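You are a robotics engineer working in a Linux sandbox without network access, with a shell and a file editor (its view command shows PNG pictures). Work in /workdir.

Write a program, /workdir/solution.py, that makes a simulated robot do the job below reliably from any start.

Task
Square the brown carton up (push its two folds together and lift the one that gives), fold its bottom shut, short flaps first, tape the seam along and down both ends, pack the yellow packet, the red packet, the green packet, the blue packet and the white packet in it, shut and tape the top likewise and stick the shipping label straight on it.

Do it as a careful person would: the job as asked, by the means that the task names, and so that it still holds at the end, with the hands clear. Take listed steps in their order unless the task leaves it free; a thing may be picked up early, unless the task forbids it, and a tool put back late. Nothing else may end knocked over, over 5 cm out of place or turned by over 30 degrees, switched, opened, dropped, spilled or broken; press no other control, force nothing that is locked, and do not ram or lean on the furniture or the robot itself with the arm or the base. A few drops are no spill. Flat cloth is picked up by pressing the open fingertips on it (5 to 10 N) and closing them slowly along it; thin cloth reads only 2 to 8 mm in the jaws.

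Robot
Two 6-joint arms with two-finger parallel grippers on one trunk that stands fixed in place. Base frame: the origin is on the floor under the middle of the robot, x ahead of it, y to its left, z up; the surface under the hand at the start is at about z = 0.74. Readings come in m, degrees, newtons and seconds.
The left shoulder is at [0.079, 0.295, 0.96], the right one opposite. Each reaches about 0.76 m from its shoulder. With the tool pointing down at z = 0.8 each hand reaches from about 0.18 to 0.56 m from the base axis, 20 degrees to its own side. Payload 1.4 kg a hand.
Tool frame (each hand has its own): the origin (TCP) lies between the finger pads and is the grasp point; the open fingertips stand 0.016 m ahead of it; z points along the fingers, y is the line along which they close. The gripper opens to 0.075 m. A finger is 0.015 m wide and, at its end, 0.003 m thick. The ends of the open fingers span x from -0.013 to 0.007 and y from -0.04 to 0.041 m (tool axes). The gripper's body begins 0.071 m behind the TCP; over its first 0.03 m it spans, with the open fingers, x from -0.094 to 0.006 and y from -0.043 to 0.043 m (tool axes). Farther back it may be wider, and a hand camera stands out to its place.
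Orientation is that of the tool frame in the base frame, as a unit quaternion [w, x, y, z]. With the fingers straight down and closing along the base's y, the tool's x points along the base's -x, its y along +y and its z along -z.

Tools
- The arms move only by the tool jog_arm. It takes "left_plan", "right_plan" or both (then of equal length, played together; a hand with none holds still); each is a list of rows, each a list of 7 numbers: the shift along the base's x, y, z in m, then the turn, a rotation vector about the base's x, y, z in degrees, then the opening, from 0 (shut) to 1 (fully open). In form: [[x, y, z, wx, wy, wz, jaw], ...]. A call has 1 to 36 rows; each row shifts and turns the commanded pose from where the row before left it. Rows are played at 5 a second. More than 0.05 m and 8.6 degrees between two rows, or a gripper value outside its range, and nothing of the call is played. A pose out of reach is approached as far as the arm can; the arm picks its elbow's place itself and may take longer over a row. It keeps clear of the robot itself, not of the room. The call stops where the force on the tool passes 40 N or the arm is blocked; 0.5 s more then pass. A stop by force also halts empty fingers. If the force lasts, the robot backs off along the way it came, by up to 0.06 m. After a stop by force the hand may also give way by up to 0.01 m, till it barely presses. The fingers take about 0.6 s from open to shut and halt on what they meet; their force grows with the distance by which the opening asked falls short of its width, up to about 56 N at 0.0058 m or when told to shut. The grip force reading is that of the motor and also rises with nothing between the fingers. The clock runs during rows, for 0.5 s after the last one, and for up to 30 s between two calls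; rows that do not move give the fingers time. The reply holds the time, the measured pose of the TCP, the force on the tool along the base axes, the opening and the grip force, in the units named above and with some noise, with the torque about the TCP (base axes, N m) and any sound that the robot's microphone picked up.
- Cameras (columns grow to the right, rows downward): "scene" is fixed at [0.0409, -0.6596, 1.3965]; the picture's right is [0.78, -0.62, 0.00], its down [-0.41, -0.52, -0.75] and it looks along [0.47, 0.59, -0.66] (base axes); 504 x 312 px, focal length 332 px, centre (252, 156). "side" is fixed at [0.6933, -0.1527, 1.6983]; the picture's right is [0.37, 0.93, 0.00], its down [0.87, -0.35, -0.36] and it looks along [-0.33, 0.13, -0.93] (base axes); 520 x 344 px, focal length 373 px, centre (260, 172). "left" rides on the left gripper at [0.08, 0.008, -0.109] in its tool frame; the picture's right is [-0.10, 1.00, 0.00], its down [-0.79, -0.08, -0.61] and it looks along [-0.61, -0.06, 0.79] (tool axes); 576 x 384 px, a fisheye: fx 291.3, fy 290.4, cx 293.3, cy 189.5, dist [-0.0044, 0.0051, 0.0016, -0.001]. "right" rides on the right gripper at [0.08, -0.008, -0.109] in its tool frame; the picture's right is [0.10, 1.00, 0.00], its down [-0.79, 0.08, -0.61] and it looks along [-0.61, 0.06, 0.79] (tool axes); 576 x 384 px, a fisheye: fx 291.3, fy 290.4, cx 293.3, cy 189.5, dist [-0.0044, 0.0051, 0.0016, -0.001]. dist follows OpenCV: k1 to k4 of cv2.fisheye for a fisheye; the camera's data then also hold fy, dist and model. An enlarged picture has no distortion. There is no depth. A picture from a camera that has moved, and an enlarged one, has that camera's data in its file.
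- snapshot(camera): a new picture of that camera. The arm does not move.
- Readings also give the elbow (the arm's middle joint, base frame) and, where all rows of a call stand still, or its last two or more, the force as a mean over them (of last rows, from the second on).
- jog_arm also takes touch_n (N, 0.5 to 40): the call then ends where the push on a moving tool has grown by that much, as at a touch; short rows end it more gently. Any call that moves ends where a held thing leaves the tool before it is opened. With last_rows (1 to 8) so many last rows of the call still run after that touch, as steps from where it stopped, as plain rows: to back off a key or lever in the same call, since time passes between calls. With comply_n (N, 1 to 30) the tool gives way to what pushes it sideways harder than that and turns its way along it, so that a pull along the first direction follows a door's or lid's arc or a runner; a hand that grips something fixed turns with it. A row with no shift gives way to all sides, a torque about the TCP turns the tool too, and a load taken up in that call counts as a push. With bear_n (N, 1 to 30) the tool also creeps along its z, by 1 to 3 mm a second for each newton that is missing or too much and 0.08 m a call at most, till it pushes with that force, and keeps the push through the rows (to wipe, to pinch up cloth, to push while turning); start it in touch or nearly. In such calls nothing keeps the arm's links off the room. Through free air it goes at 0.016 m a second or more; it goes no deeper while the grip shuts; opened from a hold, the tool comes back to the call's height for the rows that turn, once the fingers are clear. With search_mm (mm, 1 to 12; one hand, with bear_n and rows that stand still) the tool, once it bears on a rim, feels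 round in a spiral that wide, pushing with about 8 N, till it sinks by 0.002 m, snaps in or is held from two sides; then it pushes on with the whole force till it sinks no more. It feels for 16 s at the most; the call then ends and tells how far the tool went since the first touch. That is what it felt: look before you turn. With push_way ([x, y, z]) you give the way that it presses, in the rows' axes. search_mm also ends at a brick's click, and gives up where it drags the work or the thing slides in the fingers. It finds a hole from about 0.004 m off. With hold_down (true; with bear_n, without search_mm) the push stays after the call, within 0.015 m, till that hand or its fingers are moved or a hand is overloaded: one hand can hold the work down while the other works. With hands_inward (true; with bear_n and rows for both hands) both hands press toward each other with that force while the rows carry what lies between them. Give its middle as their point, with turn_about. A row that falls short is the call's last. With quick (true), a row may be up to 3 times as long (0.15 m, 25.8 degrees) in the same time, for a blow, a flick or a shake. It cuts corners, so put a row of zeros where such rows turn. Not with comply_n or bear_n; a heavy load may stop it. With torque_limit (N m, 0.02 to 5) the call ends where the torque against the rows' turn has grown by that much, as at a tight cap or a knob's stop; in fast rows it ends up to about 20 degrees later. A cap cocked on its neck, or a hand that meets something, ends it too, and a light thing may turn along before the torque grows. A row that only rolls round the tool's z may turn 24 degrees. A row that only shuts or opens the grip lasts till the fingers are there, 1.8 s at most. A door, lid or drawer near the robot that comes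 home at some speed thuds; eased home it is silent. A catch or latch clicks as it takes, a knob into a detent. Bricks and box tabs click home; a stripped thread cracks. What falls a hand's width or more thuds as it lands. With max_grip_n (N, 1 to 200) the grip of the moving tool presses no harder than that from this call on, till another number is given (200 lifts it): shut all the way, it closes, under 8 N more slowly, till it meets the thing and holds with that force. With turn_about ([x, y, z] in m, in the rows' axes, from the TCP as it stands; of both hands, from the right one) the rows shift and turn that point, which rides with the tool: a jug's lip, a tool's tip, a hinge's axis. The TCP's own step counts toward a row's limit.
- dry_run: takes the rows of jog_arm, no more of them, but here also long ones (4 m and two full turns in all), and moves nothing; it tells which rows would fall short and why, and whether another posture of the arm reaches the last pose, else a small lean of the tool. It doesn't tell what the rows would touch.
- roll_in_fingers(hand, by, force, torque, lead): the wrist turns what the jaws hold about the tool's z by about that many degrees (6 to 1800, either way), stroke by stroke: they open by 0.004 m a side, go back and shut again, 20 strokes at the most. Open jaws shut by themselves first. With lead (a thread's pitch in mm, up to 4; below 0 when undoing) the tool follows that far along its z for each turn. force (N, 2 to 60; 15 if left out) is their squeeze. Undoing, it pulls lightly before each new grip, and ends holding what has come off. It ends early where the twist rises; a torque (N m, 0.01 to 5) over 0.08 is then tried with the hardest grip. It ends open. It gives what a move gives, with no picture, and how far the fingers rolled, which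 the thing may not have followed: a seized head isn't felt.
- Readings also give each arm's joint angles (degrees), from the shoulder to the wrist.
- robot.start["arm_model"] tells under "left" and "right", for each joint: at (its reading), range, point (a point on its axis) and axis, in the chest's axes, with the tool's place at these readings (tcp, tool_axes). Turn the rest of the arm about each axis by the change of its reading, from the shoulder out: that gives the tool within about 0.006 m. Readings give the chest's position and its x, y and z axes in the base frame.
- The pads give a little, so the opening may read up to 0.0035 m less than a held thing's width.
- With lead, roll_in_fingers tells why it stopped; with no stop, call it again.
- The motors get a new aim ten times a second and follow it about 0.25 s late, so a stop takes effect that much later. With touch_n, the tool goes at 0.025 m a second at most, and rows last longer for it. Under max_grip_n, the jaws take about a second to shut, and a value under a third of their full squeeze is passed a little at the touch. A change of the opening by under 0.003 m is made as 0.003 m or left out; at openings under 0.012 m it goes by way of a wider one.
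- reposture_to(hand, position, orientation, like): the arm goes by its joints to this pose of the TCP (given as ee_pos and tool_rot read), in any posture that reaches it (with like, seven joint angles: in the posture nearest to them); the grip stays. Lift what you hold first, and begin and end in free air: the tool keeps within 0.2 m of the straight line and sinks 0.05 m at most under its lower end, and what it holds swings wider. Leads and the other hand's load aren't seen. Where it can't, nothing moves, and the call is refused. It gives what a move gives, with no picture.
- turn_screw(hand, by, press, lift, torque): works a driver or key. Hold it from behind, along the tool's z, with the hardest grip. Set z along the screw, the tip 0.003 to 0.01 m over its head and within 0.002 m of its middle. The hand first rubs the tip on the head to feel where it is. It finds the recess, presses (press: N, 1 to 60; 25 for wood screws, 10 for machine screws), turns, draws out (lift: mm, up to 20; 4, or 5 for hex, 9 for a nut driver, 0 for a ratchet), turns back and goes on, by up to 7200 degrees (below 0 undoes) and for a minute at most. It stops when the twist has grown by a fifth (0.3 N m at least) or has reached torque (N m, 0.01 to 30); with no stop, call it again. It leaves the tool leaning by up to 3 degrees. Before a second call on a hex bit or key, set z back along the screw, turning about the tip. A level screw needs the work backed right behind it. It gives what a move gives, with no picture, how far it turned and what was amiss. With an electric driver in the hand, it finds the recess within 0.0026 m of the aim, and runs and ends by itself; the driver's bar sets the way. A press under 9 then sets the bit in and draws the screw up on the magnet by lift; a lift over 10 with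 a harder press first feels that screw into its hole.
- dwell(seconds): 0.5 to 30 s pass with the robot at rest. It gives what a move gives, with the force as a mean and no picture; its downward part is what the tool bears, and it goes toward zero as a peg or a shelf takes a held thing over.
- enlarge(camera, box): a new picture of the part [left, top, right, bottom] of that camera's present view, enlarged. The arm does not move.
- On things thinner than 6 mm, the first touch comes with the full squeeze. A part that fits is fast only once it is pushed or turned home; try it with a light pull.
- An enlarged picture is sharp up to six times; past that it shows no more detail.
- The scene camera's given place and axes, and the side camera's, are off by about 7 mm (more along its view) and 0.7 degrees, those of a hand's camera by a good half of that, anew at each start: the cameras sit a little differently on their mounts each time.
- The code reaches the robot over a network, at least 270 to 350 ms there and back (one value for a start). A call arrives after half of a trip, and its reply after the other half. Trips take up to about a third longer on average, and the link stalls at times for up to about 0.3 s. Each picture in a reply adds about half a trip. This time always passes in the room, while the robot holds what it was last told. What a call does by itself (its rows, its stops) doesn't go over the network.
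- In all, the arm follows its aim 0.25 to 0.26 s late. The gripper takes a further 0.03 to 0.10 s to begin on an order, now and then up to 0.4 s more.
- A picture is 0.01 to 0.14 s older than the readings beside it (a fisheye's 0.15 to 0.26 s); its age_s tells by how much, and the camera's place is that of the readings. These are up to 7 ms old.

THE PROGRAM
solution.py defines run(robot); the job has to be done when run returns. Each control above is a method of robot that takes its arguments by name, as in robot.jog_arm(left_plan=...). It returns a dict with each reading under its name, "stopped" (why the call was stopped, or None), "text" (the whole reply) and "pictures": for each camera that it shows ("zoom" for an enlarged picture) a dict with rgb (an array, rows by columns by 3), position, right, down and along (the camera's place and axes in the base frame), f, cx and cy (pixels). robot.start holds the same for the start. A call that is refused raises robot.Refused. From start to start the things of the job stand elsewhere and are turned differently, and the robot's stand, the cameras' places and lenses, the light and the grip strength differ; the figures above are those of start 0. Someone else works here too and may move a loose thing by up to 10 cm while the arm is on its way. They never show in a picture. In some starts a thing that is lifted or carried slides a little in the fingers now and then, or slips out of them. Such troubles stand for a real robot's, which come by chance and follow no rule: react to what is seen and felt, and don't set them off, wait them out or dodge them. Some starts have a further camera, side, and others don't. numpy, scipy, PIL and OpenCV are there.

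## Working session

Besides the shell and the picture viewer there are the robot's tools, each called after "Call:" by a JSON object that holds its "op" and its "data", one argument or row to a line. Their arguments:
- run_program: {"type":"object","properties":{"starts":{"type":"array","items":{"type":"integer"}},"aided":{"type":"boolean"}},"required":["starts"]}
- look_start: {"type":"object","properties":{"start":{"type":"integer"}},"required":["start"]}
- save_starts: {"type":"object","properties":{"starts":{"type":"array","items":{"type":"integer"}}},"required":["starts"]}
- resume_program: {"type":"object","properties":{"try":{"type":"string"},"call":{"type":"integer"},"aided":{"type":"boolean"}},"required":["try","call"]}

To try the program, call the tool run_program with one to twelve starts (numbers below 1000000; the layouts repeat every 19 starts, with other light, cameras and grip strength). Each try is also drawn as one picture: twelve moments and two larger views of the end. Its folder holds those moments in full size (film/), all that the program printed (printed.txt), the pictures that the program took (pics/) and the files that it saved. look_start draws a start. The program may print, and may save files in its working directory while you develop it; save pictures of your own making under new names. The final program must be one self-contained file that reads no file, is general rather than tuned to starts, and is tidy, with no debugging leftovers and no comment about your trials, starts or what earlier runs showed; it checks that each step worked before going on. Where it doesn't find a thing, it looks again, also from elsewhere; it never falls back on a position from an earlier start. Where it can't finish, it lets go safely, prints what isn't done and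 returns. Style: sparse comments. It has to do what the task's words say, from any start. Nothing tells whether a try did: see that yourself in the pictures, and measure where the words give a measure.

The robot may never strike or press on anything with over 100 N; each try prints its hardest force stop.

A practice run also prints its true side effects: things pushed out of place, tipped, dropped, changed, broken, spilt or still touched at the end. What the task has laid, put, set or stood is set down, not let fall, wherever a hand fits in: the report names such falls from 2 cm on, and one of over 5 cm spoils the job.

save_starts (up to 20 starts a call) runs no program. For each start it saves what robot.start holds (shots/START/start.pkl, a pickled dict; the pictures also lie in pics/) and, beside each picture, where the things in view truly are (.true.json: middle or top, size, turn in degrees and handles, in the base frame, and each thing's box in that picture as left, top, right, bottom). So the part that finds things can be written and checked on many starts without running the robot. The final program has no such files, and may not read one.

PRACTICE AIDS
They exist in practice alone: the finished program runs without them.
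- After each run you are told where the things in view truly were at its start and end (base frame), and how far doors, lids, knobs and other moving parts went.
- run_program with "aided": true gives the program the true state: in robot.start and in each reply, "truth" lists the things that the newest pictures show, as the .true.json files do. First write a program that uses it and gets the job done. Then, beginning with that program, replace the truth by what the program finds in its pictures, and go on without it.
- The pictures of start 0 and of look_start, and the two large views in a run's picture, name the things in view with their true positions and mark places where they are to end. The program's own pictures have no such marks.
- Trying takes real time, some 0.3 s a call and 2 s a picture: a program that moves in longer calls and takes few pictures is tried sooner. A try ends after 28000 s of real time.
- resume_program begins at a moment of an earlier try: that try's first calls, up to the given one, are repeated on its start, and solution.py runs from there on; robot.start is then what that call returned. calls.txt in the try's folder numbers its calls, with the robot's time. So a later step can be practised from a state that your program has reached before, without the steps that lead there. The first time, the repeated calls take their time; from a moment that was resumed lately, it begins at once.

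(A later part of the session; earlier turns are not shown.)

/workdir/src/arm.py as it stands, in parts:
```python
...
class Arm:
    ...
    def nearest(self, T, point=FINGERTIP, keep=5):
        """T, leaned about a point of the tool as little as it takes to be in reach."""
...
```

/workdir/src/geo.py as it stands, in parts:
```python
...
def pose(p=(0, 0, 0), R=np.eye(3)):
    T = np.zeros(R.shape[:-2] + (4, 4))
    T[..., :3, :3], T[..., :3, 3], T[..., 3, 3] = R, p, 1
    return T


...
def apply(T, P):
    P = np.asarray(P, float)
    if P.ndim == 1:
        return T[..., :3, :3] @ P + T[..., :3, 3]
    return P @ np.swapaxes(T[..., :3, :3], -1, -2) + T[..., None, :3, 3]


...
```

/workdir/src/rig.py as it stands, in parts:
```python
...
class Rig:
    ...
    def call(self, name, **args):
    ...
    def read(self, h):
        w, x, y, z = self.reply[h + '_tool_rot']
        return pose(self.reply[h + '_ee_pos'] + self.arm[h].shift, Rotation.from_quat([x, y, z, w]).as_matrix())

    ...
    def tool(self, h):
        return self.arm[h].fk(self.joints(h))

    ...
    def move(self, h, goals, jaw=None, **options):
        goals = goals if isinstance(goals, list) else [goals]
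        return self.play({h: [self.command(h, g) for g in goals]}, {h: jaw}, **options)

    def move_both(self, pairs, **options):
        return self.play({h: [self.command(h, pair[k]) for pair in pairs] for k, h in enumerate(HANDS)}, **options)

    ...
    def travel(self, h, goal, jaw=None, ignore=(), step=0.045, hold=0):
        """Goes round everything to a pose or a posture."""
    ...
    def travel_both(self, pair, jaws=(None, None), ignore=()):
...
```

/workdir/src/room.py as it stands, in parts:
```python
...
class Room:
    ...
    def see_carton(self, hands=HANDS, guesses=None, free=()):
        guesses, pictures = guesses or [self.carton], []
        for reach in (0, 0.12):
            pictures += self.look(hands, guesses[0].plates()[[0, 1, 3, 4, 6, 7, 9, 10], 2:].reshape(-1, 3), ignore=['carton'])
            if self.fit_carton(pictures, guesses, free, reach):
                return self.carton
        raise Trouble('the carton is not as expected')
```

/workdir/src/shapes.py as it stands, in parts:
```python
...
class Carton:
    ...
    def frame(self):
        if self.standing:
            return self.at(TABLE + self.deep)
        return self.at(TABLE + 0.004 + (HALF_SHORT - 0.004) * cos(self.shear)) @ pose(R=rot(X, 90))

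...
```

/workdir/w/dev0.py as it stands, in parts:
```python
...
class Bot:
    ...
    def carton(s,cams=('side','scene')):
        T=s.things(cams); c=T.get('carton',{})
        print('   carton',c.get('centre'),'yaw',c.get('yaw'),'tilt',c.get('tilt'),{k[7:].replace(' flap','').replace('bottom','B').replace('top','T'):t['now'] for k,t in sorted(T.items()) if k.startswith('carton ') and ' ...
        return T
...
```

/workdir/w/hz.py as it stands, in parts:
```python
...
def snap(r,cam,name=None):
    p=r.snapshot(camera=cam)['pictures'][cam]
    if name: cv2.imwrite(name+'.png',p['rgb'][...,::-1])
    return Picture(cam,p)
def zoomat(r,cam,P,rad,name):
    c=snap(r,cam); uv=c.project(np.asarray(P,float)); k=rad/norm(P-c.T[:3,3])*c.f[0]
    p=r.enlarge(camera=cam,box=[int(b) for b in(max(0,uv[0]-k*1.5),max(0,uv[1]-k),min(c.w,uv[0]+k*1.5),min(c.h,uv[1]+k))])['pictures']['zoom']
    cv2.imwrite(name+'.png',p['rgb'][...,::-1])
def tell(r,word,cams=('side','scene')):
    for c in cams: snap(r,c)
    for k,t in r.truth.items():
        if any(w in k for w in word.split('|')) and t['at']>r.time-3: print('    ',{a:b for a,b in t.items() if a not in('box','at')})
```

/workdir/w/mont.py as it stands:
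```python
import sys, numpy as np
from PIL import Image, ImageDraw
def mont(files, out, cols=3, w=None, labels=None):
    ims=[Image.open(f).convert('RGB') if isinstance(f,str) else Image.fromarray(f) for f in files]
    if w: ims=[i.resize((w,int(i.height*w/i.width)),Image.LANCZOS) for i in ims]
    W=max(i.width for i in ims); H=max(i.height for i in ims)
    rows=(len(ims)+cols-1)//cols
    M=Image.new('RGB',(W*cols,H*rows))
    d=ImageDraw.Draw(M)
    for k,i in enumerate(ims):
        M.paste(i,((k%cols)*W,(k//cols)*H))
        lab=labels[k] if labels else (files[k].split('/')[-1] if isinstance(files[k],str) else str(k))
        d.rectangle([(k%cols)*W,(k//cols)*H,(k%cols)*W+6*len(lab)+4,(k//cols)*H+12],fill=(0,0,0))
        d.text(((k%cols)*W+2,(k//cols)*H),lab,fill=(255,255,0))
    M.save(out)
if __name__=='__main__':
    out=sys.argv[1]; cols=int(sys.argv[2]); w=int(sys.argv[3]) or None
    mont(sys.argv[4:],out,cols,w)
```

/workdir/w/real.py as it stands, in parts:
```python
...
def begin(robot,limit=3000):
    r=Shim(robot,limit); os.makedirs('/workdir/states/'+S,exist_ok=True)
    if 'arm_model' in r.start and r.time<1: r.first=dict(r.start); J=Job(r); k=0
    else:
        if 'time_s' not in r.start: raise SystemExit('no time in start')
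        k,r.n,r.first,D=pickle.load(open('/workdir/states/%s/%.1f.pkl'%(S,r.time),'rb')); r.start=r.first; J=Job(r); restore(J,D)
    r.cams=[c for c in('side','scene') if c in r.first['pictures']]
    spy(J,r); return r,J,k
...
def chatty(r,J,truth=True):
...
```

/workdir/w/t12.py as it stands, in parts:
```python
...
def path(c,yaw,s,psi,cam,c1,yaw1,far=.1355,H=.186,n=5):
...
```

Call:
{"op": "resume_program", "data": {
  "try": "067_start1",
  "call": 58,
  "aided": true
}}

```text
start 1: the program ran to its end; ended at 390 s after 110 calls; force stops 0; side effects: none; picture: runs/077_start1/film.png
truly, at the start (base frame, m): brown carton middle [0.355, -0.03, 0.742], turned -90.0 degrees; yellow packet middle [0.341, 0.302, 0.757], turned -126.0 degrees; brown carton inside top [0.31, -0.03, 0.828], turned -90.0 degrees; red packet middle [0.24, 0.337, 0.757], turned -79.0 degrees; green packet middle [0.291, 0.174, 0.757], turned 50.0 degrees; blue packet middle [0.453, 0.346, 0.757], turned 87.0 degrees; white packet middle [0.54, 0.055, 0.757], turned -88.0 degrees; shipping label middle [0.55, 0.215, 0.815], turned -90.0 degrees; brown carton left bottom flap middle [0.265, 0.005, 0.749], turned to 0.0 degrees (shut 90.0, open 0.0); brown carton front bottom flap middle [0.261, -0.03, 0.742], turned to 0.0 degrees (shut 90.0, open 0.0); brown carton left wall middle [0.355, 0.005, 0.749], turned to 2.0 degrees (shut 90.0, open 0.0); brown carton left top flap middle [0.445, 0.005, 0.749], turned to 0.0 degrees (shut 90.0, open 0.0); brown carton front top flap middle [0.449, -0.03, 0.742], turned to 0.0 degrees (shut 90.0, open 0.0); brown carton back bottom flap middle [0.261, -0.2, 0.752], turned to 0.0 degrees (shut 90.0, open 0.0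); brown carton back wall middle [0.355, -0.2, 0.752], turned to 178.0 degrees (shut 90.0, open 0.0); brown carton right bottom flap middle [0.265, -0.235, 0.745], turned to -0.0 degrees (shut 90.0, open 0.0)
truly, at the end (base frame, m): brown carton middle [0.314, 0.149, 0.876], turned -123.0 degrees; yellow packet middle [0.341, 0.302, 0.757], turned -126.0 degrees; brown carton inside top [0.387, 0.102, 0.921], turned -123.0 degrees; red packet middle [0.24, 0.337, 0.757], turned -79.0 degrees; green packet middle [0.291, 0.174, 0.757], turned 50.0 degrees; blue packet middle [0.453, 0.346, 0.757], turned 87.0 degrees; white packet middle [0.547, 0.057, 0.757], turned -91.0 degrees; shipping label middle [0.55, 0.215, 0.815], turned -90.0 degrees; red tape gun middle [0.454, -0.52, 0.769], turned 33.0 degrees; black pommel middle [0.443, 0.548, 0.754], turned 180.0 degrees; guide bush middle [0.443, 0.61, 0.749], turned -90.0 degrees; brown carton left wall middle [0.452, 0.202, 0.876], turned to 88.8 degrees (shut 90.0, open 0.0); brown carton front bottom flap middle [0.343, 0.13, 0.953], turned to 52.7 degrees (shut 90.0, open 0.0); brown carton left bottom flap middle [0.428, 0.167, 0.924], turned to 88.4 degrees (shut 90.0, open 0.0); black pommel middle [0.523, 0.548, 0.754], turned 180.0 degrees; plunger middle [0.443, 0.68, 0.786], turned -90.0 degrees
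truly, parts that move: brown carton left bottom flap turns from 90 (shut) to 0 (open) degrees: 0 at the start, 0 to 112.4 on the way, 88.4 at the end; brown carton front bottom flap turns from 90 (shut) to 0 (open) degrees: 0 at the start, -1.5 to 90.3 on the way, 52.7 at the end; brown carton left wall turns from 90 (shut) to 0 (open) degrees: 2 at the start, 2 to 135 on the way, 88.8 at the end; brown carton left top flap turns from 90 (shut) to 0 (open) degrees: 0 at the start, 0 to 0 on the way, -0 at the end; brown carton front top flap turns from 90 (shut) to 0 (open) degrees: 0 at the start, 0 to 1.5 on the way, 1.5 at the end; brown carton back bottom flap turns from 90 (shut) to 0 (open) degrees: 0 at the start, -7.8 to 77.6 on the way, 77.6 at the end; brown carton back wall turns from 90 (shut) to 0 (open) degrees: 178 at the start, 45 to 178 on the way, 90.8 at the end; brown carton right bottom flap turns from 90 (shut) to 0 (open) degrees: -0 at the start, -0 to 117.2 on the way, 89.9 at the end
```

```bash
cd $(/workdir/last); cut -c1-200 log.txt
```

```text
    #59  l[0.334 0.094 0.98 ] e[-5  4 -1] 1° F[-4  0  1]
    #61  r[ 0.324 -0.176  0.996] e[-1 -3 -4] 1° F[ 3  0 -2]
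  #62 fit True q0.88 (0.354 -0.114 -90 sh87 L e0 n0 f0) err[-1  1  1] dyaw-0.2 tilt0 bW=178 cpu0.1
    #63  r[ 0.376 -0.328  0.815] e[-6  5  5] 2° F[0 1 1]
    #64  l[0.376 0.102 0.817] e[-9 -2  7] 2° F[1 0 2]
    #66  l[0.381 0.106 0.755] e[-3  2  2] 1° F[0 0 3] r[ 0.38  -0.333  0.754] e[-2  1  2] 1° F[-1  0  4] tilt0 bW=178
    #68  l[0.382 0.105 0.739] e[-2  1  2] 1° F[-4  1  7] r[ 0.382 -0.334  0.738] e[ 0 -1  1] 1° F[-4  1  3] tilt0 bW=178
    #70  l[0.38  0.101 0.741] e[ 0 26 -9] 7° F[ 8 13  6] r[ 0.383 -0.302  0.767] e[  1 -45   1] 13° F[  3 -17  -1] tilt0 bW=169 lW=11 rW=11
    #72  l[0.381 0.104 0.739] e[-2  5  0] 1° F[-5  5  7] r[ 0.383 -0.215  0.888] e[  1 -13  -3] 3° F[ 1 -4 -2] tilt0 bW=116 lW=64 rW=64
    #74  l[0.38  0.004 0.773] e[ 1  4 -5] 2° F[-3  2  2] r[ 0.379 -0.162  0.843] e[-4 -5  2] 1° F[-1 -3  4] tilt8 bW=45 lW=135 rW=135
    #77  l[0.384 0.053 0.798] e[ 0  0 -2] 1° F[ 0  0 -5] r[ 0.382 -0.346  0.914] e[ 0  1 -4] 0° F[ 2  1 -3] tilt0 lW=80 rW=80
    #78  l[0.267 0.006 1.003] e[-2  0 -1] 1° F[ 4 -1  0]
    #80  r[ 0.237 -0.227  1.003] e[ 3 -3  0] 1° F[4 0 3]
  #81 fit True q0.88 (0.355 -0.129 -91 sh8 L e0 n0 f0) err[ 3 -1  0] dyaw0.6 tilt0 bW=100 lW=80 rW=80 cpu0.1
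   now (0.355 -0.129 -91 sh8 L e0 n0 f0) err[ 3 -1  0] dyaw0.6 tilt0 bW=100 lW=80 rW=80
== step 4 standing it up call 84 t194
    #85  l[0.353 0.033 0.872] e[-6  3  2] 2° F[-1 -1  2]
    #86  r[ 0.348 -0.291  0.87 ] e[-2 -2  1] 1° F[0 0 3]
    #88  l[0.353 0.012 0.822] e[-5  3  2] 1° F[-5  2  2] r[ 0.35  -0.272  0.819] e[-1 -3  0] 1° F[-1 -1  2] tilt0 bW=100 lW=80 rW=80
    #90  l[ 0.354 -0.001  0.823] e[-4  4  2] 1° F[-6  4  1] r[ 0.35  -0.256  0.818] e[-1 -1 -1] 1° F[ 6 -2 -1] tilt0 bW=99 lW=81 rW=81
    #92  l[ 0.379 -0.072  0.82 ] e[-4  6  0] 1° F[-1  3  3] r[ 0.429 -0.327  0.819] e[ 3 -2  0] 1° F[-7  2  1] tilt0 bW=101 lW=79 rW=79
    #94  l[ 0.38  -0.044  0.856] e[ 2  1 -5] 1° F[ 0  0 -3] r[ 0.435 -0.357  0.855] e[ 2  1 -4] 0° F[ 1  0 -3] tilt0 bW=101 lW=79 rW=79
    #95  l[ 0.293 -0.072  1.002] e[ 0  5 -4] 1° F[ 5 -3  1]
    #97  r[ 0.325 -0.381  1.003] e[ 0  1 -4] 1° F[ 2 -5  1]
  #98 fit True q0.86 (0.393 -0.197 -81 sh8 L e0 n0 f0) err[2 2 0] dyaw0.3 tilt0 bW=101 lW=79 rW=79 cpu0.1
    #99  r[ 0.271 -0.467  0.981] e[ 2  2 -4] 2° F[-4  3 -3]
    #100  l[ 0.22  -0.112  0.917] e[-2  2 -5] 1° F[ 1 -1  5]
    #101  l[ 0.279 -0.182  0.917] e[0 2 4] 2° F[-2  5  4]
    #102  l[ 0.279 -0.184  0.921] e[0 0 8] 2° F[ 0 -4  0]
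    #103  l[ 0.429 -0.089  0.99 ] e[2 0 4] 2° F[ 6 -5  4]
    #104  l[ 0.428 -0.088  0.988] e[2 0 2] 1° F[ 2 -3  1]
    #105  l[ 0.403 -0.067  1.056] e[ 2 -1 -1] 1° F[ 1  2 -4]
    #106  l[0.354 0.013 1.098] e[1 0 1] 1° F[-1  2 -3]
    #108  r[ 0.378 -0.253  1.098] e[-2 -2 -3] 1° F[ 3 -3  3]
  #109 fit True q0.59 (0.386 -0.165 -43 sh0 S e0 n0 f0) err[-8  9 -1] dyaw-0.6 tilt90 bW=103 lW=77 rW=77 cpu0.1
   now (0.386 -0.165 -43 sh0 S e0 n0 f0) err[-8  9 -1] dyaw-0.6 tilt90 bW=103 lW=77 rW=77
== step 5 folding the bottom call 112 t261
    #113  r[ 0.492 -0.293  0.997] e[2 2 1] 1° F[-7  1 -2]
    #114  l[ 0.245 -0.069  0.998] e[-3  3  2] 2° F[0 1 2]
    #116  l[ 0.313 -0.134  0.904] e[-1  0  7] 1° F[-2  0  5] r[ 0.414 -0.229  0.901] e[-8  3  4] 2° F[2 1 4] tilt90 bW=92 lB=112 lW=88 rB=117 rW=88
    #118  l[ 0.303 -0.125  1.034] e[ 0 -3 -3] 1° F[ 1  0 -4] r[ 0.436 -0.247  1.033] e[ 0 -3 -3] 1° F[ 3  1 -1] tilt90 bW=92 lB=59 lW=88 rB=62 rW=88
    #119  l[ 0.257 -0.115  1.05 ] e[-1  0  1] 1° F[-5  9 -5]
    #121  r[ 0.372 -0.275  1.068] e[ 0  0 -3] 1° F[ 4 -4  2]
  #122 fit True q0.70 (0.384 -0.158 -41 sh0 S e66 n0 f0) err[ 3  4 -1] dyaw0.7 tilt90 bW=92 lB=59 lW=88 rB=62 rW=88 cpu0.2
    #123  l[ 0.216 -0.125  1.01 ] e[-2  2 -4] 1° F[ 1 -5  1]
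    #124  r[ 0.409 -0.176  1.047] e[3 1 1] 1° F[-7  1 -4]
    #125  r[ 0.358 -0.092  0.921] e[-4  0  6] 2° F[-1 -1  7]
    #126  l[ 0.264 -0.163  0.98 ] e[-1  5 -1] 1° F[-3  6 -1]
    #127  l[ 0.264 -0.166  0.983] e[0 2 2] 0° F[-1 -2  1]
    #128  l[ 0.29  -0.138  0.969] e[0 1 4] 3° F[ 0 -2  6]
    #130  l[ 0.301 -0.128  0.948] e[2 1 5] 3° F[0 0 6] r[ 0.431 -0.197  1.024] e[ 3  0 -3] 1° F[ 2  0 -2] tilt90 bB=-2 bW=88 fB=68 lB=88 lW=92 rB=89 rW=92
    #131  r[ 0.41  -0.232  0.953] e[-7  1  0] 2° F[ 4 -1  2]
    #132  l[ 0.292 -0.132  0.958] e[-3  1  2] 1° F[ 0  0 -3]
    #133  l[ 0.277 -0.087  0.97 ] e[ 2 -1  4] 1° F[ 3 -4 -2]
    #134  r[ 0.414 -0.231  0.928] e[0 5 7] 2° F[0 0 8]
    #135  l[ 0.285 -0.058  1.026] e[-1  0  1] 1° F[ 0  0 -4]
  #136 fit True q0.93 (0.382 -0.162 -46 sh0 S e90 n90 f0) err[ 5 -2 -1] dyaw0.2 tilt90 bW=89 fB=90 lB=90 lW=91 rB=90 rW=91 cpu0.1
    #137  l[ 0.348 -0.007  1.029] e[-2 -3  3] 2° F[-4  4 -4]
    #138  l[ 0.38  -0.037  0.976] e[-5  3 -1] 1° F[-6  4 -3]
    #139  l[ 0.383 -0.039  0.977] e[-2  2  0] 1° F[ 1 -2  2]
    #140  l[ 0.361 -0.064  0.966] e[0 0 1] 1° F[0 0 0]
    #141  l[ 0.36  -0.062  0.966] e[0 2 1] 0° F[ 0  0 -2]
    #142  l[ 0.309 -0.054  0.996] e[-2 -2 -1] 1° F[ 1 -4 -1]
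    #143  l[ 0.339 -0.092  1.016] e[7 0 4] 2° F[-5  6 -5]
    #144  l[ 0.332 -0.09   0.933] e[ 8 10 12] 4° F[ 0  2 17]
    #145  r[ 0.504 -0.292  1.018] e[-3 -1  1] 1° F[-2  1 -1]
    #146  r[ 0.298 -0.288  0.999] e[-1 -2 -4] 1° F[ 3 -4  0]
    #148  r[ 0.39  -0.328  0.98 ] e[0 1 1] 1° F[-5  3  0]
  #149 fit True q0.88 (0.377 -0.158 -44 sh0 S e90 n90 f90) err[ 3  6 -1] dyaw0.5 tilt90 bB=78 bW=91 fB=90 lB=90 lW=89 rB=90 rW=89 cpu0.1
   now (0.377 -0.158 -44 sh0 S e90 n90 f90) err[ 3  6 -1] dyaw0.5 tilt90 bB=78 bW=91 fB=90 lB=90 lW=89 rB=90 rW=89
== step 6 taping the bottom call 152 t362
    #153  r[ 0.35  -0.508  0.846] e[-1  0  0] 1° F[0 0 2]
  #154 see gun False  
  #154 see gun False  
    #155  l[0.271 0.473 0.986] e[1 3 2] 1° F[1 0 2]
    #156  r[ 0.342 -0.475  0.935] e[-1 -4 -6] 1° F[ 1  0 -3]
    #158  r[ 0.276 -0.362  0.906] e[-1  1 -1] 1° F[ 2 -1  2]
  #159 see gun True [ 0.378 -0.473] err[2 1 0] dyaw0.1
    #160  r[ 0.349 -0.506  0.788] e[-2  1 -4] 1° F[-3  4  1]
    #161  r[ 0.35  -0.507  0.746] e[-1  0 -1] 1° F[0 1 4]
    #162  r[ 0.351 -0.507  0.745] e[-1 -1 -1] 0° F[-3  4  2]
    #163  r[ 0.352 -0.507  0.768] e[ -9  -4 -10] 3° F[ 2 -3 -8]
    #164  r[ 0.481 -0.502  0.901] e[0 0 0] 0° F[-1 -1 -1]
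!! TROUBLE taping the bottom : stopped in row 6 (right hand): the held thing left the tool; the commanded pose is now the measured one ['seal:63', 'tape:268', 'travel:222', 'play:85', 'play:113'] call
   t388 l p[0.269 0.471 1.001] e[-1.  1.  1.] er0.5 F[ 1.2 -0.7  0.1] o0.0750 g0 q[-34   7  94  79  90 -34]
   t388 r p[ 0.471 -0.505  0.913] e[0. 0. 0.] er0.0 F[-0.6 -0.7 -0.7] o0.0000 g44 q[-44  24 106  25  58  85]
   now (0.377 -0.158 -44 sh0 S e90 n90 f90) err[ -20 -259   -1] dyaw79.5 tilt90 fB=53 lB=88 lW=89
STOPPED at step 6
```

```bash
cd /workdir/runs/077_start1; ls; tail -22 calls.txt | cut -c1-200; python3 ../../w/mont.py /tmp/m.jpg 1 1152 step_5.jpg fit149.jpg step_trouble164.jpg
```

```text
calls.txt
film
film.png
fit109.jpg
fit109.pkl
fit122.jpg
fit122.pkl
fit136.jpg
fit136.pkl
fit149.jpg
fit149.pkl
fit62.jpg
fit62.pkl
fit81.jpg
fit81.pkl
fit98.jpg
fit98.pkl
log.txt
pics
printed.txt
see154.pkl
see159.pkl
solution.py
step_3.jpg
step_4.jpg
step_5.jpg
step_6.jpg
step_trouble164.jpg
147 357.0 s snapshot
148 359.4 s jog_arm
149 359.7 s snapshot
150 360.4 s snapshot
151 360.9 s snapshot
152 362.3 s dwell
153 364.6 s jog_arm
154 364.9 s snapshot
155 370.3 s jog_arm
156 372.1 s jog_arm
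157 372.5 s snapshot
158 375.7 s jog_arm
159 376.1 s snapshot
160 379.4 s jog_arm
161 381.4 s jog_arm
162 383.7 s jog_arm
163 385.3 s jog_arm
164 388.1 s jog_arm
165 388.4 s snapshot
166 388.9 s snapshot
167 389.4 s snapshot
168 389.9 s snapshot
```

View /tmp/m.jpg

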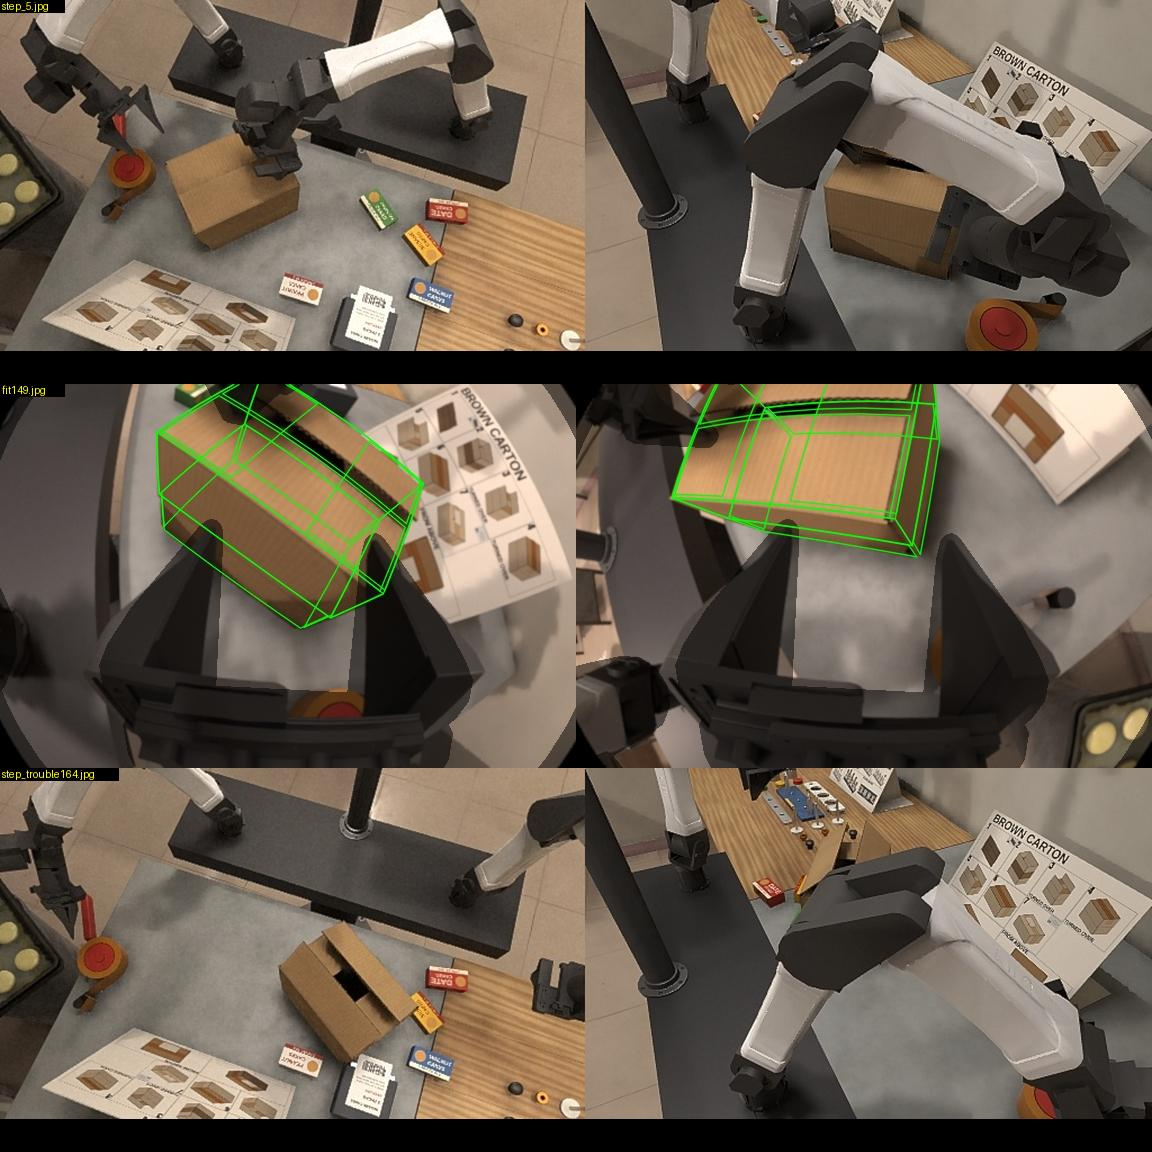

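```bash
cd /workdir; cat > solution.py <<'EOF'
import sys; sys.path.insert(0,'/workdir/w')
from real import *
def run(robot):
    r,J,k=begin(robot); rig=J.rig; C=J.carton; chatty(r,J,2); rim=J.room.carton.rim()
    T=rig.arm['right'].nearest(rim@pose((.24,.0,.0),tool(vec(-1,0,-.9),Z+X*-.2)))
    rig.travel('right',T,STROKE,hold=2); snap(r,'right','a'); zoomat(r,'right',apply(rim,(.12,.04,0)),.06,'b'); snap(r,'left','c')
    tell(r,'flap|wall')
    rig.move('left',C.finger('left',-.085,0,.03,28,0)); tell(r,'bottom flap'); zoomat(r,'right',apply(rim,(.12,.04,0)),.06,'d')
    rig.move('left',C.finger('left',-.085,0,.08,28,0)); tell(r,'bottom flap'); zoomat(r,'right',apply(rim,(.12,.04,0)),.06,'e')
EOF
```

```text
(no output)
```

Call:
{"op": "resume_program", "data": {
  "try": "077_start1",
  "call": 152,
  "aided": true
}}

```text
start 1: the program ran to its end; ended at 377 s after 20 calls; force stops 0; side effects: none; picture: runs/078_start1/film.png
truly, at the start (base frame, m): brown carton middle [0.355, -0.03, 0.742], turned -90.0 degrees; yellow packet middle [0.341, 0.302, 0.757], turned -126.0 degrees; brown carton inside top [0.31, -0.03, 0.828], turned -90.0 degrees; red packet middle [0.24, 0.337, 0.757], turned -79.0 degrees; green packet middle [0.291, 0.174, 0.757], turned 50.0 degrees; blue packet middle [0.453, 0.346, 0.757], turned 87.0 degrees; white packet middle [0.54, 0.055, 0.757], turned -88.0 degrees; shipping label middle [0.55, 0.215, 0.815], turned -90.0 degrees; brown carton left bottom flap middle [0.265, 0.005, 0.749], turned to 0.0 degrees (shut 90.0, open 0.0); brown carton front bottom flap middle [0.261, -0.03, 0.742], turned to 0.0 degrees (shut 90.0, open 0.0); brown carton left wall middle [0.355, 0.005, 0.749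], turned to 2.0 degrees (shut 90.0, open 0.0); brown carton left top flap middle [0.445, 0.005, 0.749], turned to 0.0 degrees (shut 90.0, open 0.0); brown carton front top flap middle [0.449, -0.03, 0.742], turned to 0.0 degrees (shut 90.0, open 0.0); brown carton back bottom flap middle [0.261, -0.2, 0.752], turned to 0.0 degrees (shut 90.0, open 0.0); brown carton back wall middle [0.355, -0.2, 0.752], turned to 178.0 degrees (shut 90.0, open 0.0); brown carton right bottom flap middle [0.265, -0.235, 0.745], turned to -0.0 degrees (shut 90.0, open 0.0)
truly, at the end (base frame, m): brown carton middle [0.309, -0.237, 0.876], turned -43.0 degrees; yellow packet middle [0.341, 0.302, 0.757], turned -126.0 degrees; brown carton inside top [0.368, -0.173, 0.921], turned -43.0 degrees; red packet middle [0.24, 0.337, 0.757], turned -79.0 degrees; green packet middle [0.291, 0.174, 0.757], turned 50.0 degrees; blue packet middle [0.453, 0.346, 0.757], turned 87.0 degrees; white packet middle [0.54, 0.055, 0.757], turned -88.0 degrees; shipping label middle [0.55, 0.215, 0.815], turned -90.0 degrees; brown carton left bottom flap middle [0.311, -0.121, 0.925], turned to 88.1 degrees (shut 90.0, open 0.0); brown carton right wall middle [0.458, -0.257, 0.876], turned to 89.1 degrees (shut 90.0, open 0.0); brown carton back bottom flap middle [0.409, -0.133, 0.958], turned to 44.7 degrees (shut 90.0, open 0.0); brown carton front bottom flap middle [0.332, -0.211, 0.953], turned to 52.6 degrees (shut 90.0, open 0.0); brown carton left wall middle [0.28, -0.091, 0.876], turned to 89.1 degrees (shut 90.0, open 0.0); brown carton right bottom flap middle [0.427, -0.227, 0.925], turned to 87.7 degrees (shut 90.0, open 0.0); brown carton right top flap middle [0.458, -0.257,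 0.787], turned to 0.2 degrees (shut 90.0, open 0.0); brown carton back wall middle [0.429, -0.111, 0.876], turned to 90.9 degrees (shut 90.0, open 0.0)
truly, parts that move: brown carton left bottom flap turns from 90 (shut) to 0 (open) degrees: 0 at the start, 0 to 112.4 on the way, 88.1 at the end; brown carton front bottom flap turns from 90 (shut) to 0 (open) degrees: 0 at the start, -1.5 to 90.3 on the way, 52.6 at the end; brown carton left wall turns from 90 (shut) to 0 (open) degrees: 2 at the start, 2 to 135 on the way, 89.1 at the end; brown carton left top flap turns from 90 (shut) to 0 (open) degrees: 0 at the start, 0 to 0 on the way, -0 at the end; brown carton front top flap turns from 90 (shut) to 0 (open) degrees: 0 at the start, 0 to 1.5 on the way, 1.5 at the end; brown carton back bottom flap turns from 90 (shut) to 0 (open) degrees: 0 at the start, -7.8 to 77.6 on the way, 44.7 at the end; brown carton back wall turns from 90 (shut) to 0 (open) degrees: 178 at the start, 45 to 178 on the way, 90.9 at the end; brown carton right bottom flap turns from 90 (shut) to 0 (open) degrees: -0 at the start, -0 to 117.2 on the way, 87.7 at the end
```

```bash
cd $(/workdir/last); cut -c1-220 log.txt; python3 ../../w/mont.py /tmp/m.jpg 2 640 a.png b.png c.png d.png e.png
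```

```text
    #154  r[ 0.545 -0.317  0.92 ] e[ 3 -2  2] 1° F[-11   5  -2] tilt90 bB=78 bW=91 fB=90 lB=90 lW=89 rB=90 rW=89
     {'name': 'brown carton left bottom flap', 'centre': [0.317, -0.11, 0.923], 'handles': [[0.361, -0.115, 0.923]], 'moves': 'turns', 'axis': [0.71, 0.7, 0.0], 'pivot': [0.287, -0.079, 0.923], 'now': 89.9, 'shut_open': 
     {'name': 'brown carton left wall', 'centre': [0.287, -0.079, 0.876], 'moves': 'turns', 'axis': [0.0, 0.0, 1.0], 'pivot': [0.349, -0.02, 0.876], 'now': 89.2, 'shut_open': [90.0, 0.0]}
     {'name': 'brown carton back bottom flap', 'centre': [0.406, -0.133, 0.936], 'handles': [[0.41, -0.185, 0.944]], 'moves': 'turns', 'axis': [0.71, -0.7, 0.0], 'pivot': [0.435, -0.103, 0.927], 'now': 77.6, 'shut_open':
     {'name': 'brown carton front bottom flap', 'centre': [0.342, -0.195, 0.927], 'handles': [[0.339, -0.143, 0.927]], 'moves': 'turns', 'axis': [-0.71, 0.7, 0.0], 'pivot': [0.312, -0.225, 0.927], 'now': 90.2, 'shut_open
     {'name': 'brown carton back wall', 'centre': [0.435, -0.103, 0.876], 'moves': 'turns', 'axis': [0.0, 0.0, 1.0], 'pivot': [0.52, -0.189, 0.876], 'now': 90.8, 'shut_open': [90.0, 0.0]}
     {'name': 'brown carton right bottom flap', 'centre': [0.43, -0.219, 0.923], 'handles': [[0.386, -0.214, 0.923]], 'moves': 'turns', 'axis': [-0.71, -0.7, 0.0], 'pivot': [0.461, -0.25, 0.923], 'now': 89.9, 'shut_open'
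     {'name': 'brown carton left top flap', 'centre': [0.287, -0.079, 0.786], 'handles': [[0.287, -0.079, 0.752]], 'moves': 'turns', 'axis': [-0.71, -0.7, 0.0], 'pivot': [0.287, -0.079, 0.83], 'now': -0.0, 'shut_open': [
     {'name': 'brown carton right wall', 'centre': [0.461, -0.25, 0.876], 'moves': 'turns', 'axis': [0.0, 0.0, 1.0], 'pivot': [0.399, -0.308, 0.876], 'now': 89.2, 'shut_open': [90.0, 0.0]}
    #162  l[ 0.322 -0.104  0.961] e[ 6 -4  4] 2° F[ 0  1 -1] tilt90 bB=47 bW=91 fB=69 lB=89 lW=89 rB=88 rW=89
     {'name': 'brown carton left bottom flap', 'centre': [0.309, -0.123, 0.924], 'handles': [[0.354, -0.127, 0.925]], 'moves': 'turns', 'axis': [0.69, 0.72, 0.0], 'pivot': [0.278, -0.093, 0.923], 'now': 88.9, 'shut_open'
     {'name': 'brown carton back bottom flap', 'centre': [0.406, -0.136, 0.957], 'handles': [[0.418, -0.181, 0.98]], 'moves': 'turns', 'axis': [0.74, -0.68, 0.0], 'pivot': [0.428, -0.113, 0.927], 'now': 46.8, 'shut_open'
     {'name': 'brown carton front bottom flap', 'centre': [0.335, -0.209, 0.943], 'handles': [[0.328, -0.159, 0.956]], 'moves': 'turns', 'axis': [-0.74, 0.68, 0.0], 'pivot': [0.308, -0.239, 0.927], 'now': 68.4, 'shut_ope
     {'name': 'brown carton right bottom flap', 'centre': [0.426, -0.229, 0.925], 'handles': [[0.382, -0.224, 0.926]], 'moves': 'turns', 'axis': [-0.69, -0.72, 0.0], 'pivot': [0.457, -0.258, 0.923], 'now': 88.1, 'shut_op
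    #168  l[ 0.318 -0.103  1.014] e[ 2 -3  7] 2° F[-4  8 -3] tilt90 bB=45 bW=91 fB=53 lB=88 lW=89 rB=88 rW=89
     {'name': 'brown carton left bottom flap', 'centre': [0.311, -0.121, 0.925], 'handles': [[0.355, -0.125, 0.926]], 'moves': 'turns', 'axis': [0.69, 0.72, 0.0], 'pivot': [0.28, -0.091, 0.923], 'now': 88.1, 'shut_open':
     {'name': 'brown carton back bottom flap', 'centre': [0.409, -0.133, 0.958], 'handles': [[0.42, -0.178, 0.983]], 'moves': 'turns', 'axis': [0.73, -0.68, 0.0], 'pivot': [0.429, -0.111, 0.927], 'now': 44.7, 'shut_open'
     {'name': 'brown carton front bottom flap', 'centre': [0.332, -0.211, 0.953], 'handles': [[0.323, -0.165, 0.974]], 'moves': 'turns', 'axis': [-0.73, 0.68, 0.0], 'pivot': [0.309, -0.237, 0.927], 'now': 52.6, 'shut_ope
     {'name': 'brown carton right bottom flap', 'centre': [0.427, -0.227, 0.925], 'handles': [[0.383, -0.223, 0.926]], 'moves': 'turns', 'axis': [-0.69, -0.72, 0.0], 'pivot': [0.458, -0.257, 0.923], 'now': 87.7, 'shut_op
```

View /tmp/m.jpg

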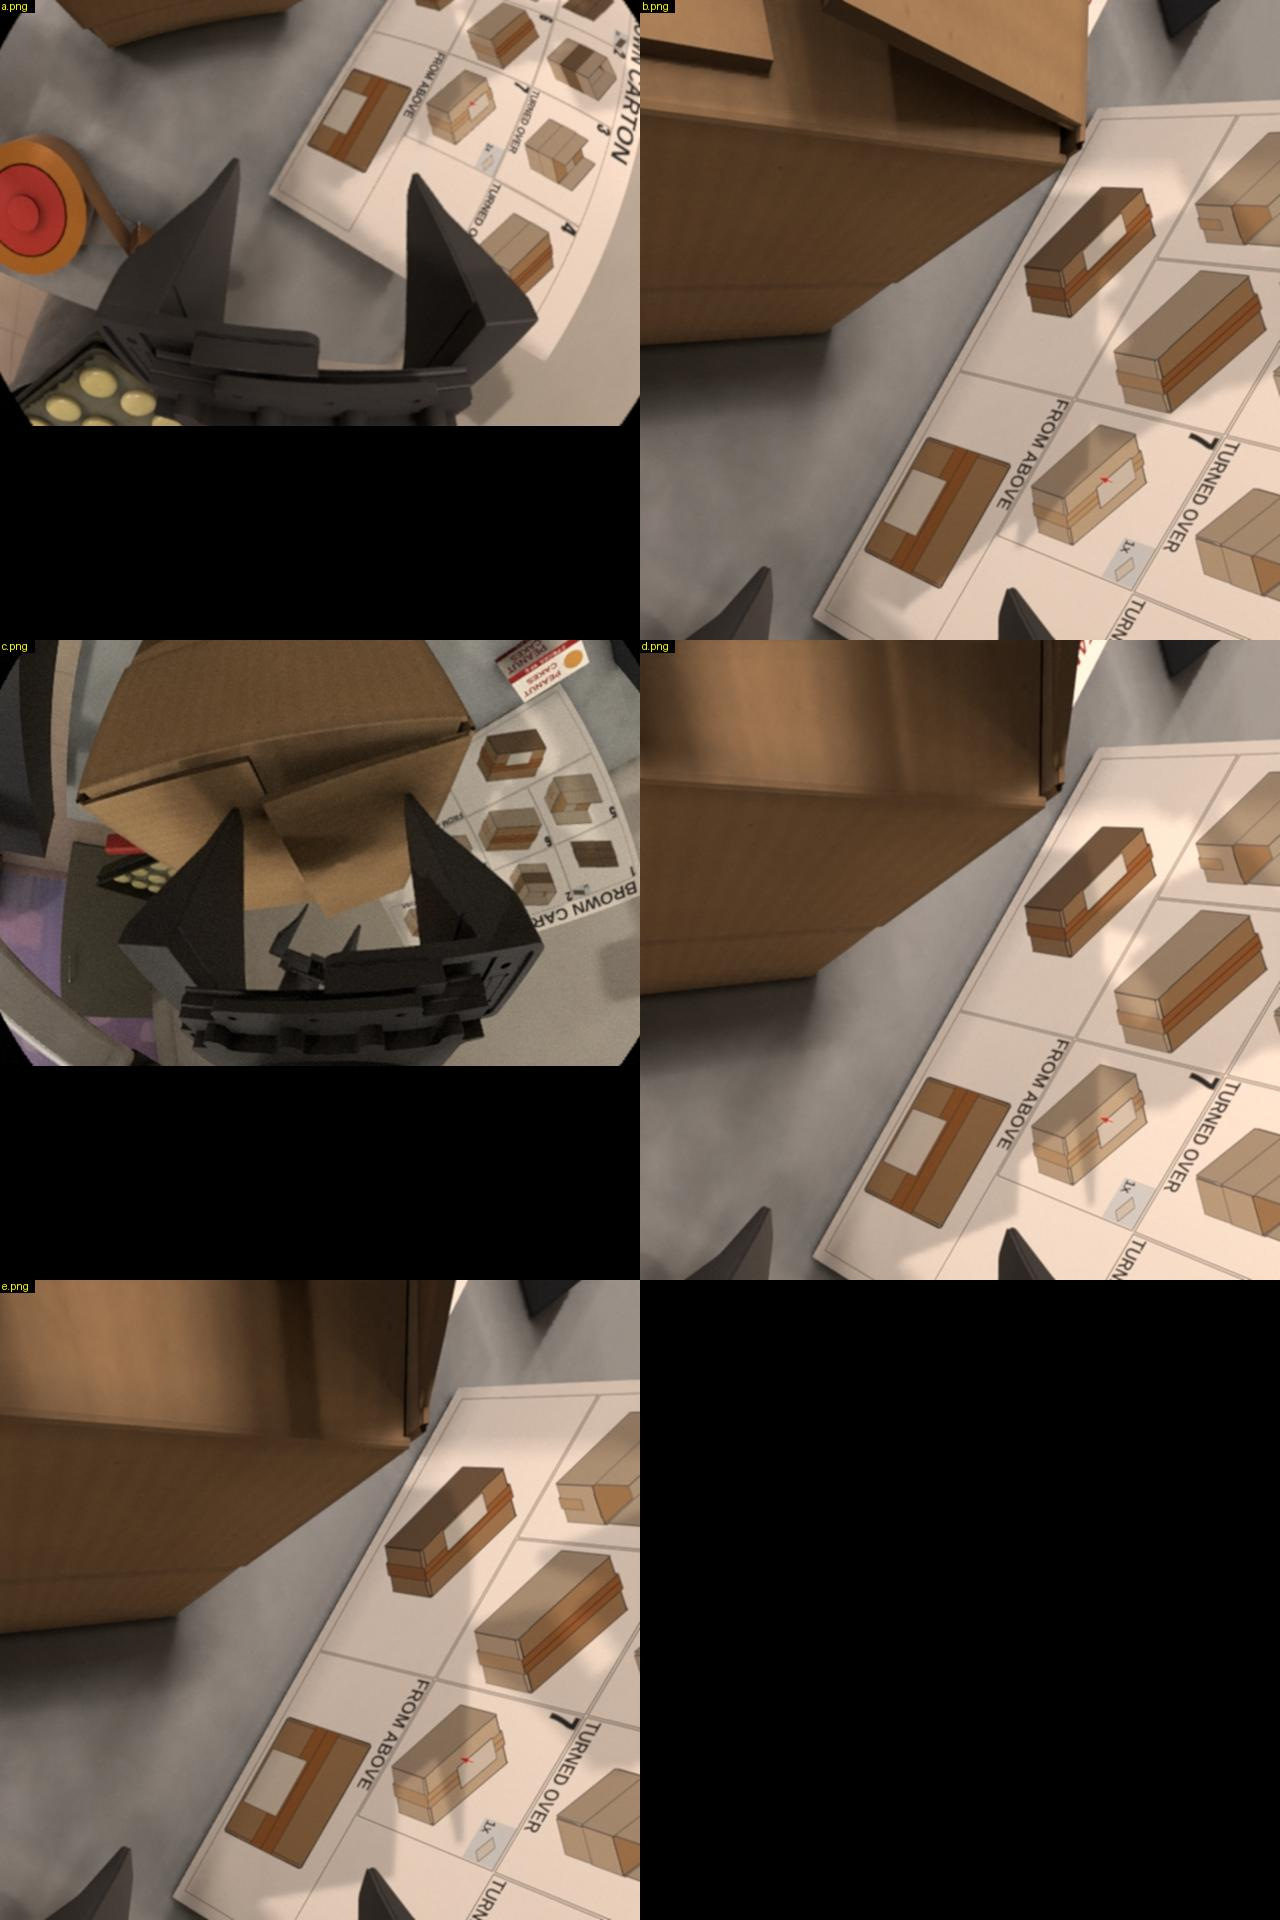

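```bash
cd /workdir; python3 - <<'EOF'
s=open('src/carton.py').read()
s=s.replace("self.frame[:3, :3] @ vec(sin(up), 0, -cos(up))","self.frame[:3, :3] @ vec(1, 0, 0.3)")
open('src/carton.py','w').write(s)
EOF
cat > solution.py <<'EOF'
import sys; sys.path.insert(0,'/workdir/w')
from real import *
def run(robot):
    r,J,k=begin(robot); rig=J.rig; C=J.carton; room=J.room; chatty(r,J)
    for hold,step in ((0,.012),(0,.012),(0,.004),(10,.012)):
        room.see_carton(HANDS,None,['shear'])
        ways = [C.squaring(h) for h in HANDS]
        rig.travel_both([way.beside(0.07) for way in ways], (0, 0))
        rig.move_both([[way.beside(0.012) for way in ways]], step=0.015)
        ups = [up for up in (60, 70, 85, 100, 110, 120, 135) if up > ways[0].opened - 10]
        rig.move_both([[way.bending(up, 3 + up / 60) for way in ways] for up in ups], step=0.009, hold=1)
        print('tips',C.fingertips().sum())
        if hold: rig.call('dwell',seconds=hold)
        rig.move_both(list(zip(*(way.leaving() for way in ways))), step=step)
EOF
```

```text
(no output)
```

Call:
{"op": "resume_program", "data": {
  "try": "077_start1",
  "call": 84,
  "aided": true
}}

```text
start 1: the program crashed; ended at 226 s after 17 calls; force stops 0; side effects: none; picture: runs/079_start1/film.png
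truly, at the start (base frame, m): brown carton middle [0.355, -0.03, 0.742], turned -90.0 degrees; yellow packet middle [0.341, 0.302, 0.757], turned -126.0 degrees; brown carton inside top [0.31, -0.03, 0.828], turned -90.0 degrees; red packet middle [0.24, 0.337, 0.757], turned -79.0 degrees; green packet middle [0.291, 0.174, 0.757], turned 50.0 degrees; blue packet middle [0.453, 0.346, 0.757], turned 87.0 degrees; white packet middle [0.54, 0.055, 0.757], turned -88.0 degrees; shipping label middle [0.55, 0.215, 0.815], turned -90.0 degrees; brown carton left bottom flap middle [0.265, 0.005, 0.749], turned to 0.0 degrees (shut 90.0, open 0.0); brown carton front bottom flap middle [0.261, -0.03, 0.742], turned to 0.0 degrees (shut 90.0, open 0.0); brown carton left wall middle [0.355, 0.005, 0.749], turned to 2.0 degrees (shut 90.0, open 0.0); brown carton left top flap middle [0.445, 0.005, 0.749], turned to 0.0 degrees (shut 90.0, open 0.0); brown carton front top flap middle [0.449, -0.03, 0.742], turned to 0.0 degrees (shut 90.0, open 0.0); brown carton back bottom flap middle [0.261, -0.2, 0.752], turned to 0.0 degrees (shut 90.0, open 0.0); brown carton back wall middle [0.355, -0.2, 0.752], turned to 178.0 degrees (shut 90.0, open 0.0); brown carton right bottom flap middle [0.265, -0.235, 0.745], turned to -0.0 degrees (shut 90.0, open 0.0)
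truly, at the end (base frame, m): brown carton middle [0.351, -0.147, 0.742], turned -93.0 degrees; yellow packet middle [0.341, 0.302, 0.757], turned -126.0 degrees; red packet middle [0.24, 0.337, 0.757], turned -79.0 degrees; green packet middle [0.291, 0.174, 0.757], turned 50.0 degrees; blue packet middle [0.453, 0.346, 0.757], turned 87.0 degrees; white packet middle [0.54, 0.055, 0.757], turned -88.0 degrees; shipping label middle [0.55, 0.215, 0.815], turned -90.0 degrees; brown carton back wall middle [0.351, -0.143, 0.915], turned to 88.5 degrees (shut 90.0, open 0.0); brown carton right wall middle [0.344, -0.267, 0.829], turned to 91.5 degrees (shut 90.0, open 0.0); brown carton back top flap middle [0.445, -0.148, 0.916], turned to -0.6 degrees (shut 90.0, open 0.0); brown carton right top flap middle [0.434, -0.272, 0.829], turned to -0.0 degrees (shut 90.0, open 0.0); brown carton right bottom flap middle [0.255, -0.262, 0.829], turned to -0.0 degrees (shut 90.0, open 0.0); brown carton back bottom flap middle [0.258, -0.138, 0.915], turned to 0.1 degrees (shut 90.0, open 0.0); brown carton left bottom flap middle [0.268, -0.018, 0.829], turned to 0.0 degrees (shut 90.0, open 0.0); brown carton left wall middle [0.358, -0.023, 0.829], turned to 91.5 degrees (shut 90.0, open 0.0); brown carton left top flap middle [0.448, -0.029, 0.829], turned to 1.3 degrees (shut 90.0, open 0.0)
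truly, parts that move: brown carton left bottom flap turns from 90 (shut) to 0 (open) degrees: 0 at the start, 0 to 0 on the way, 0 at the end; brown carton front bottom flap turns from 90 (shut) to 0 (open) degrees: 0 at the start, 0 to 0 on the way, 0 at the end; brown carton left wall turns from 90 (shut) to 0 (open) degrees: 2 at the start, 2 to 135 on the way, 91.5 at the end; brown carton left top flap turns from 90 (shut) to 0 (open) degrees: 0 at the start, 0 to 2.9 on the way, 1.3 at the end; brown carton front top flap turns from 90 (shut) to 0 (open) degrees: 0 at the start, 0 to 0 on the way, 0 at the end; brown carton back bottom flap turns from 90 (shut) to 0 (open) degrees: 0 at the start, 0 to 0.1 on the way, 0.1 at the end; brown carton back wall turns from 90 (shut) to 0 (open) degrees: 178 at the start, 45 to 178 on the way, 88.5 at the end; brown carton right bottom flap turns from 90 (shut) to 0 (open) degrees: -0 at the start, -0 to -0 on the way, -0 at the end
Traceback (most recent call last):
  File "solution.py", line 8, in run
    rig.travel_both([way.beside(0.07) for way in ways], (0, 0))
    ~~~~~~~~~~~~~~~^^^^^^^^^^^^^^^^^^^^^^^^^^^^^^^^^^^^^^^^^^^^
  File "/workdir/src/rig.py", line 237, in travel_both
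    self.travel(h, goals[h], jaws[h], ignore)
    ~~~~~~~~~~~^^^^^^^^^^^^^^^^^^^^^^^^^^^^^^
  File "/workdir/src/rig.py", line 211, in travel
    raise Trouble(f'no free way for the {h} hand')
geo.Trouble: no free way for the left hand
```

```bash
cd $(/workdir/last); grep -E "lW|tips" log.txt | cut -c1-220
```

```text
  #88 fit True q0.86 (0.354 -0.128 -92 sh9 L e0 n0 f0) err[ 1  0 -1] dyaw0.1 tilt0 bW=100 lW=80 rW=80 cpu0.1
    #92  l[0.384 0.018 0.755] e[-4  2  3] 1° F[0 0 2] r[ 0.376 -0.276  0.911] e[-2  2  3] 1° F[0 0 2] tilt0 bW=100 lW=80 rW=80
    #94  l[0.383 0.    0.764] e[  0   6 -10] 3° F[ 2  3 -3] r[ 0.377 -0.166  0.849] e[ -4 -10   5] 3° F[ 0 -4 15] tilt1 bW=45 lT=3 lW=135 rW=135
tips 0.2520295491016965
    #96  l[0.388 0.049 0.798] e[-2  2 -2] 1° F[ 1 -1 -4] r[ 0.377 -0.351  0.916] e[ 2  2 -2] 0° F[-3  1 -2] tilt0 bW=88 lW=92 rW=92
  #100 fit True q0.75 (0.351 -0.148 -93 sh-3 L e0 n0 f0) err[ 0 -3 -1] dyaw-0.4 tilt0 bW=88 lW=92 rW=92 cpu0.2
```

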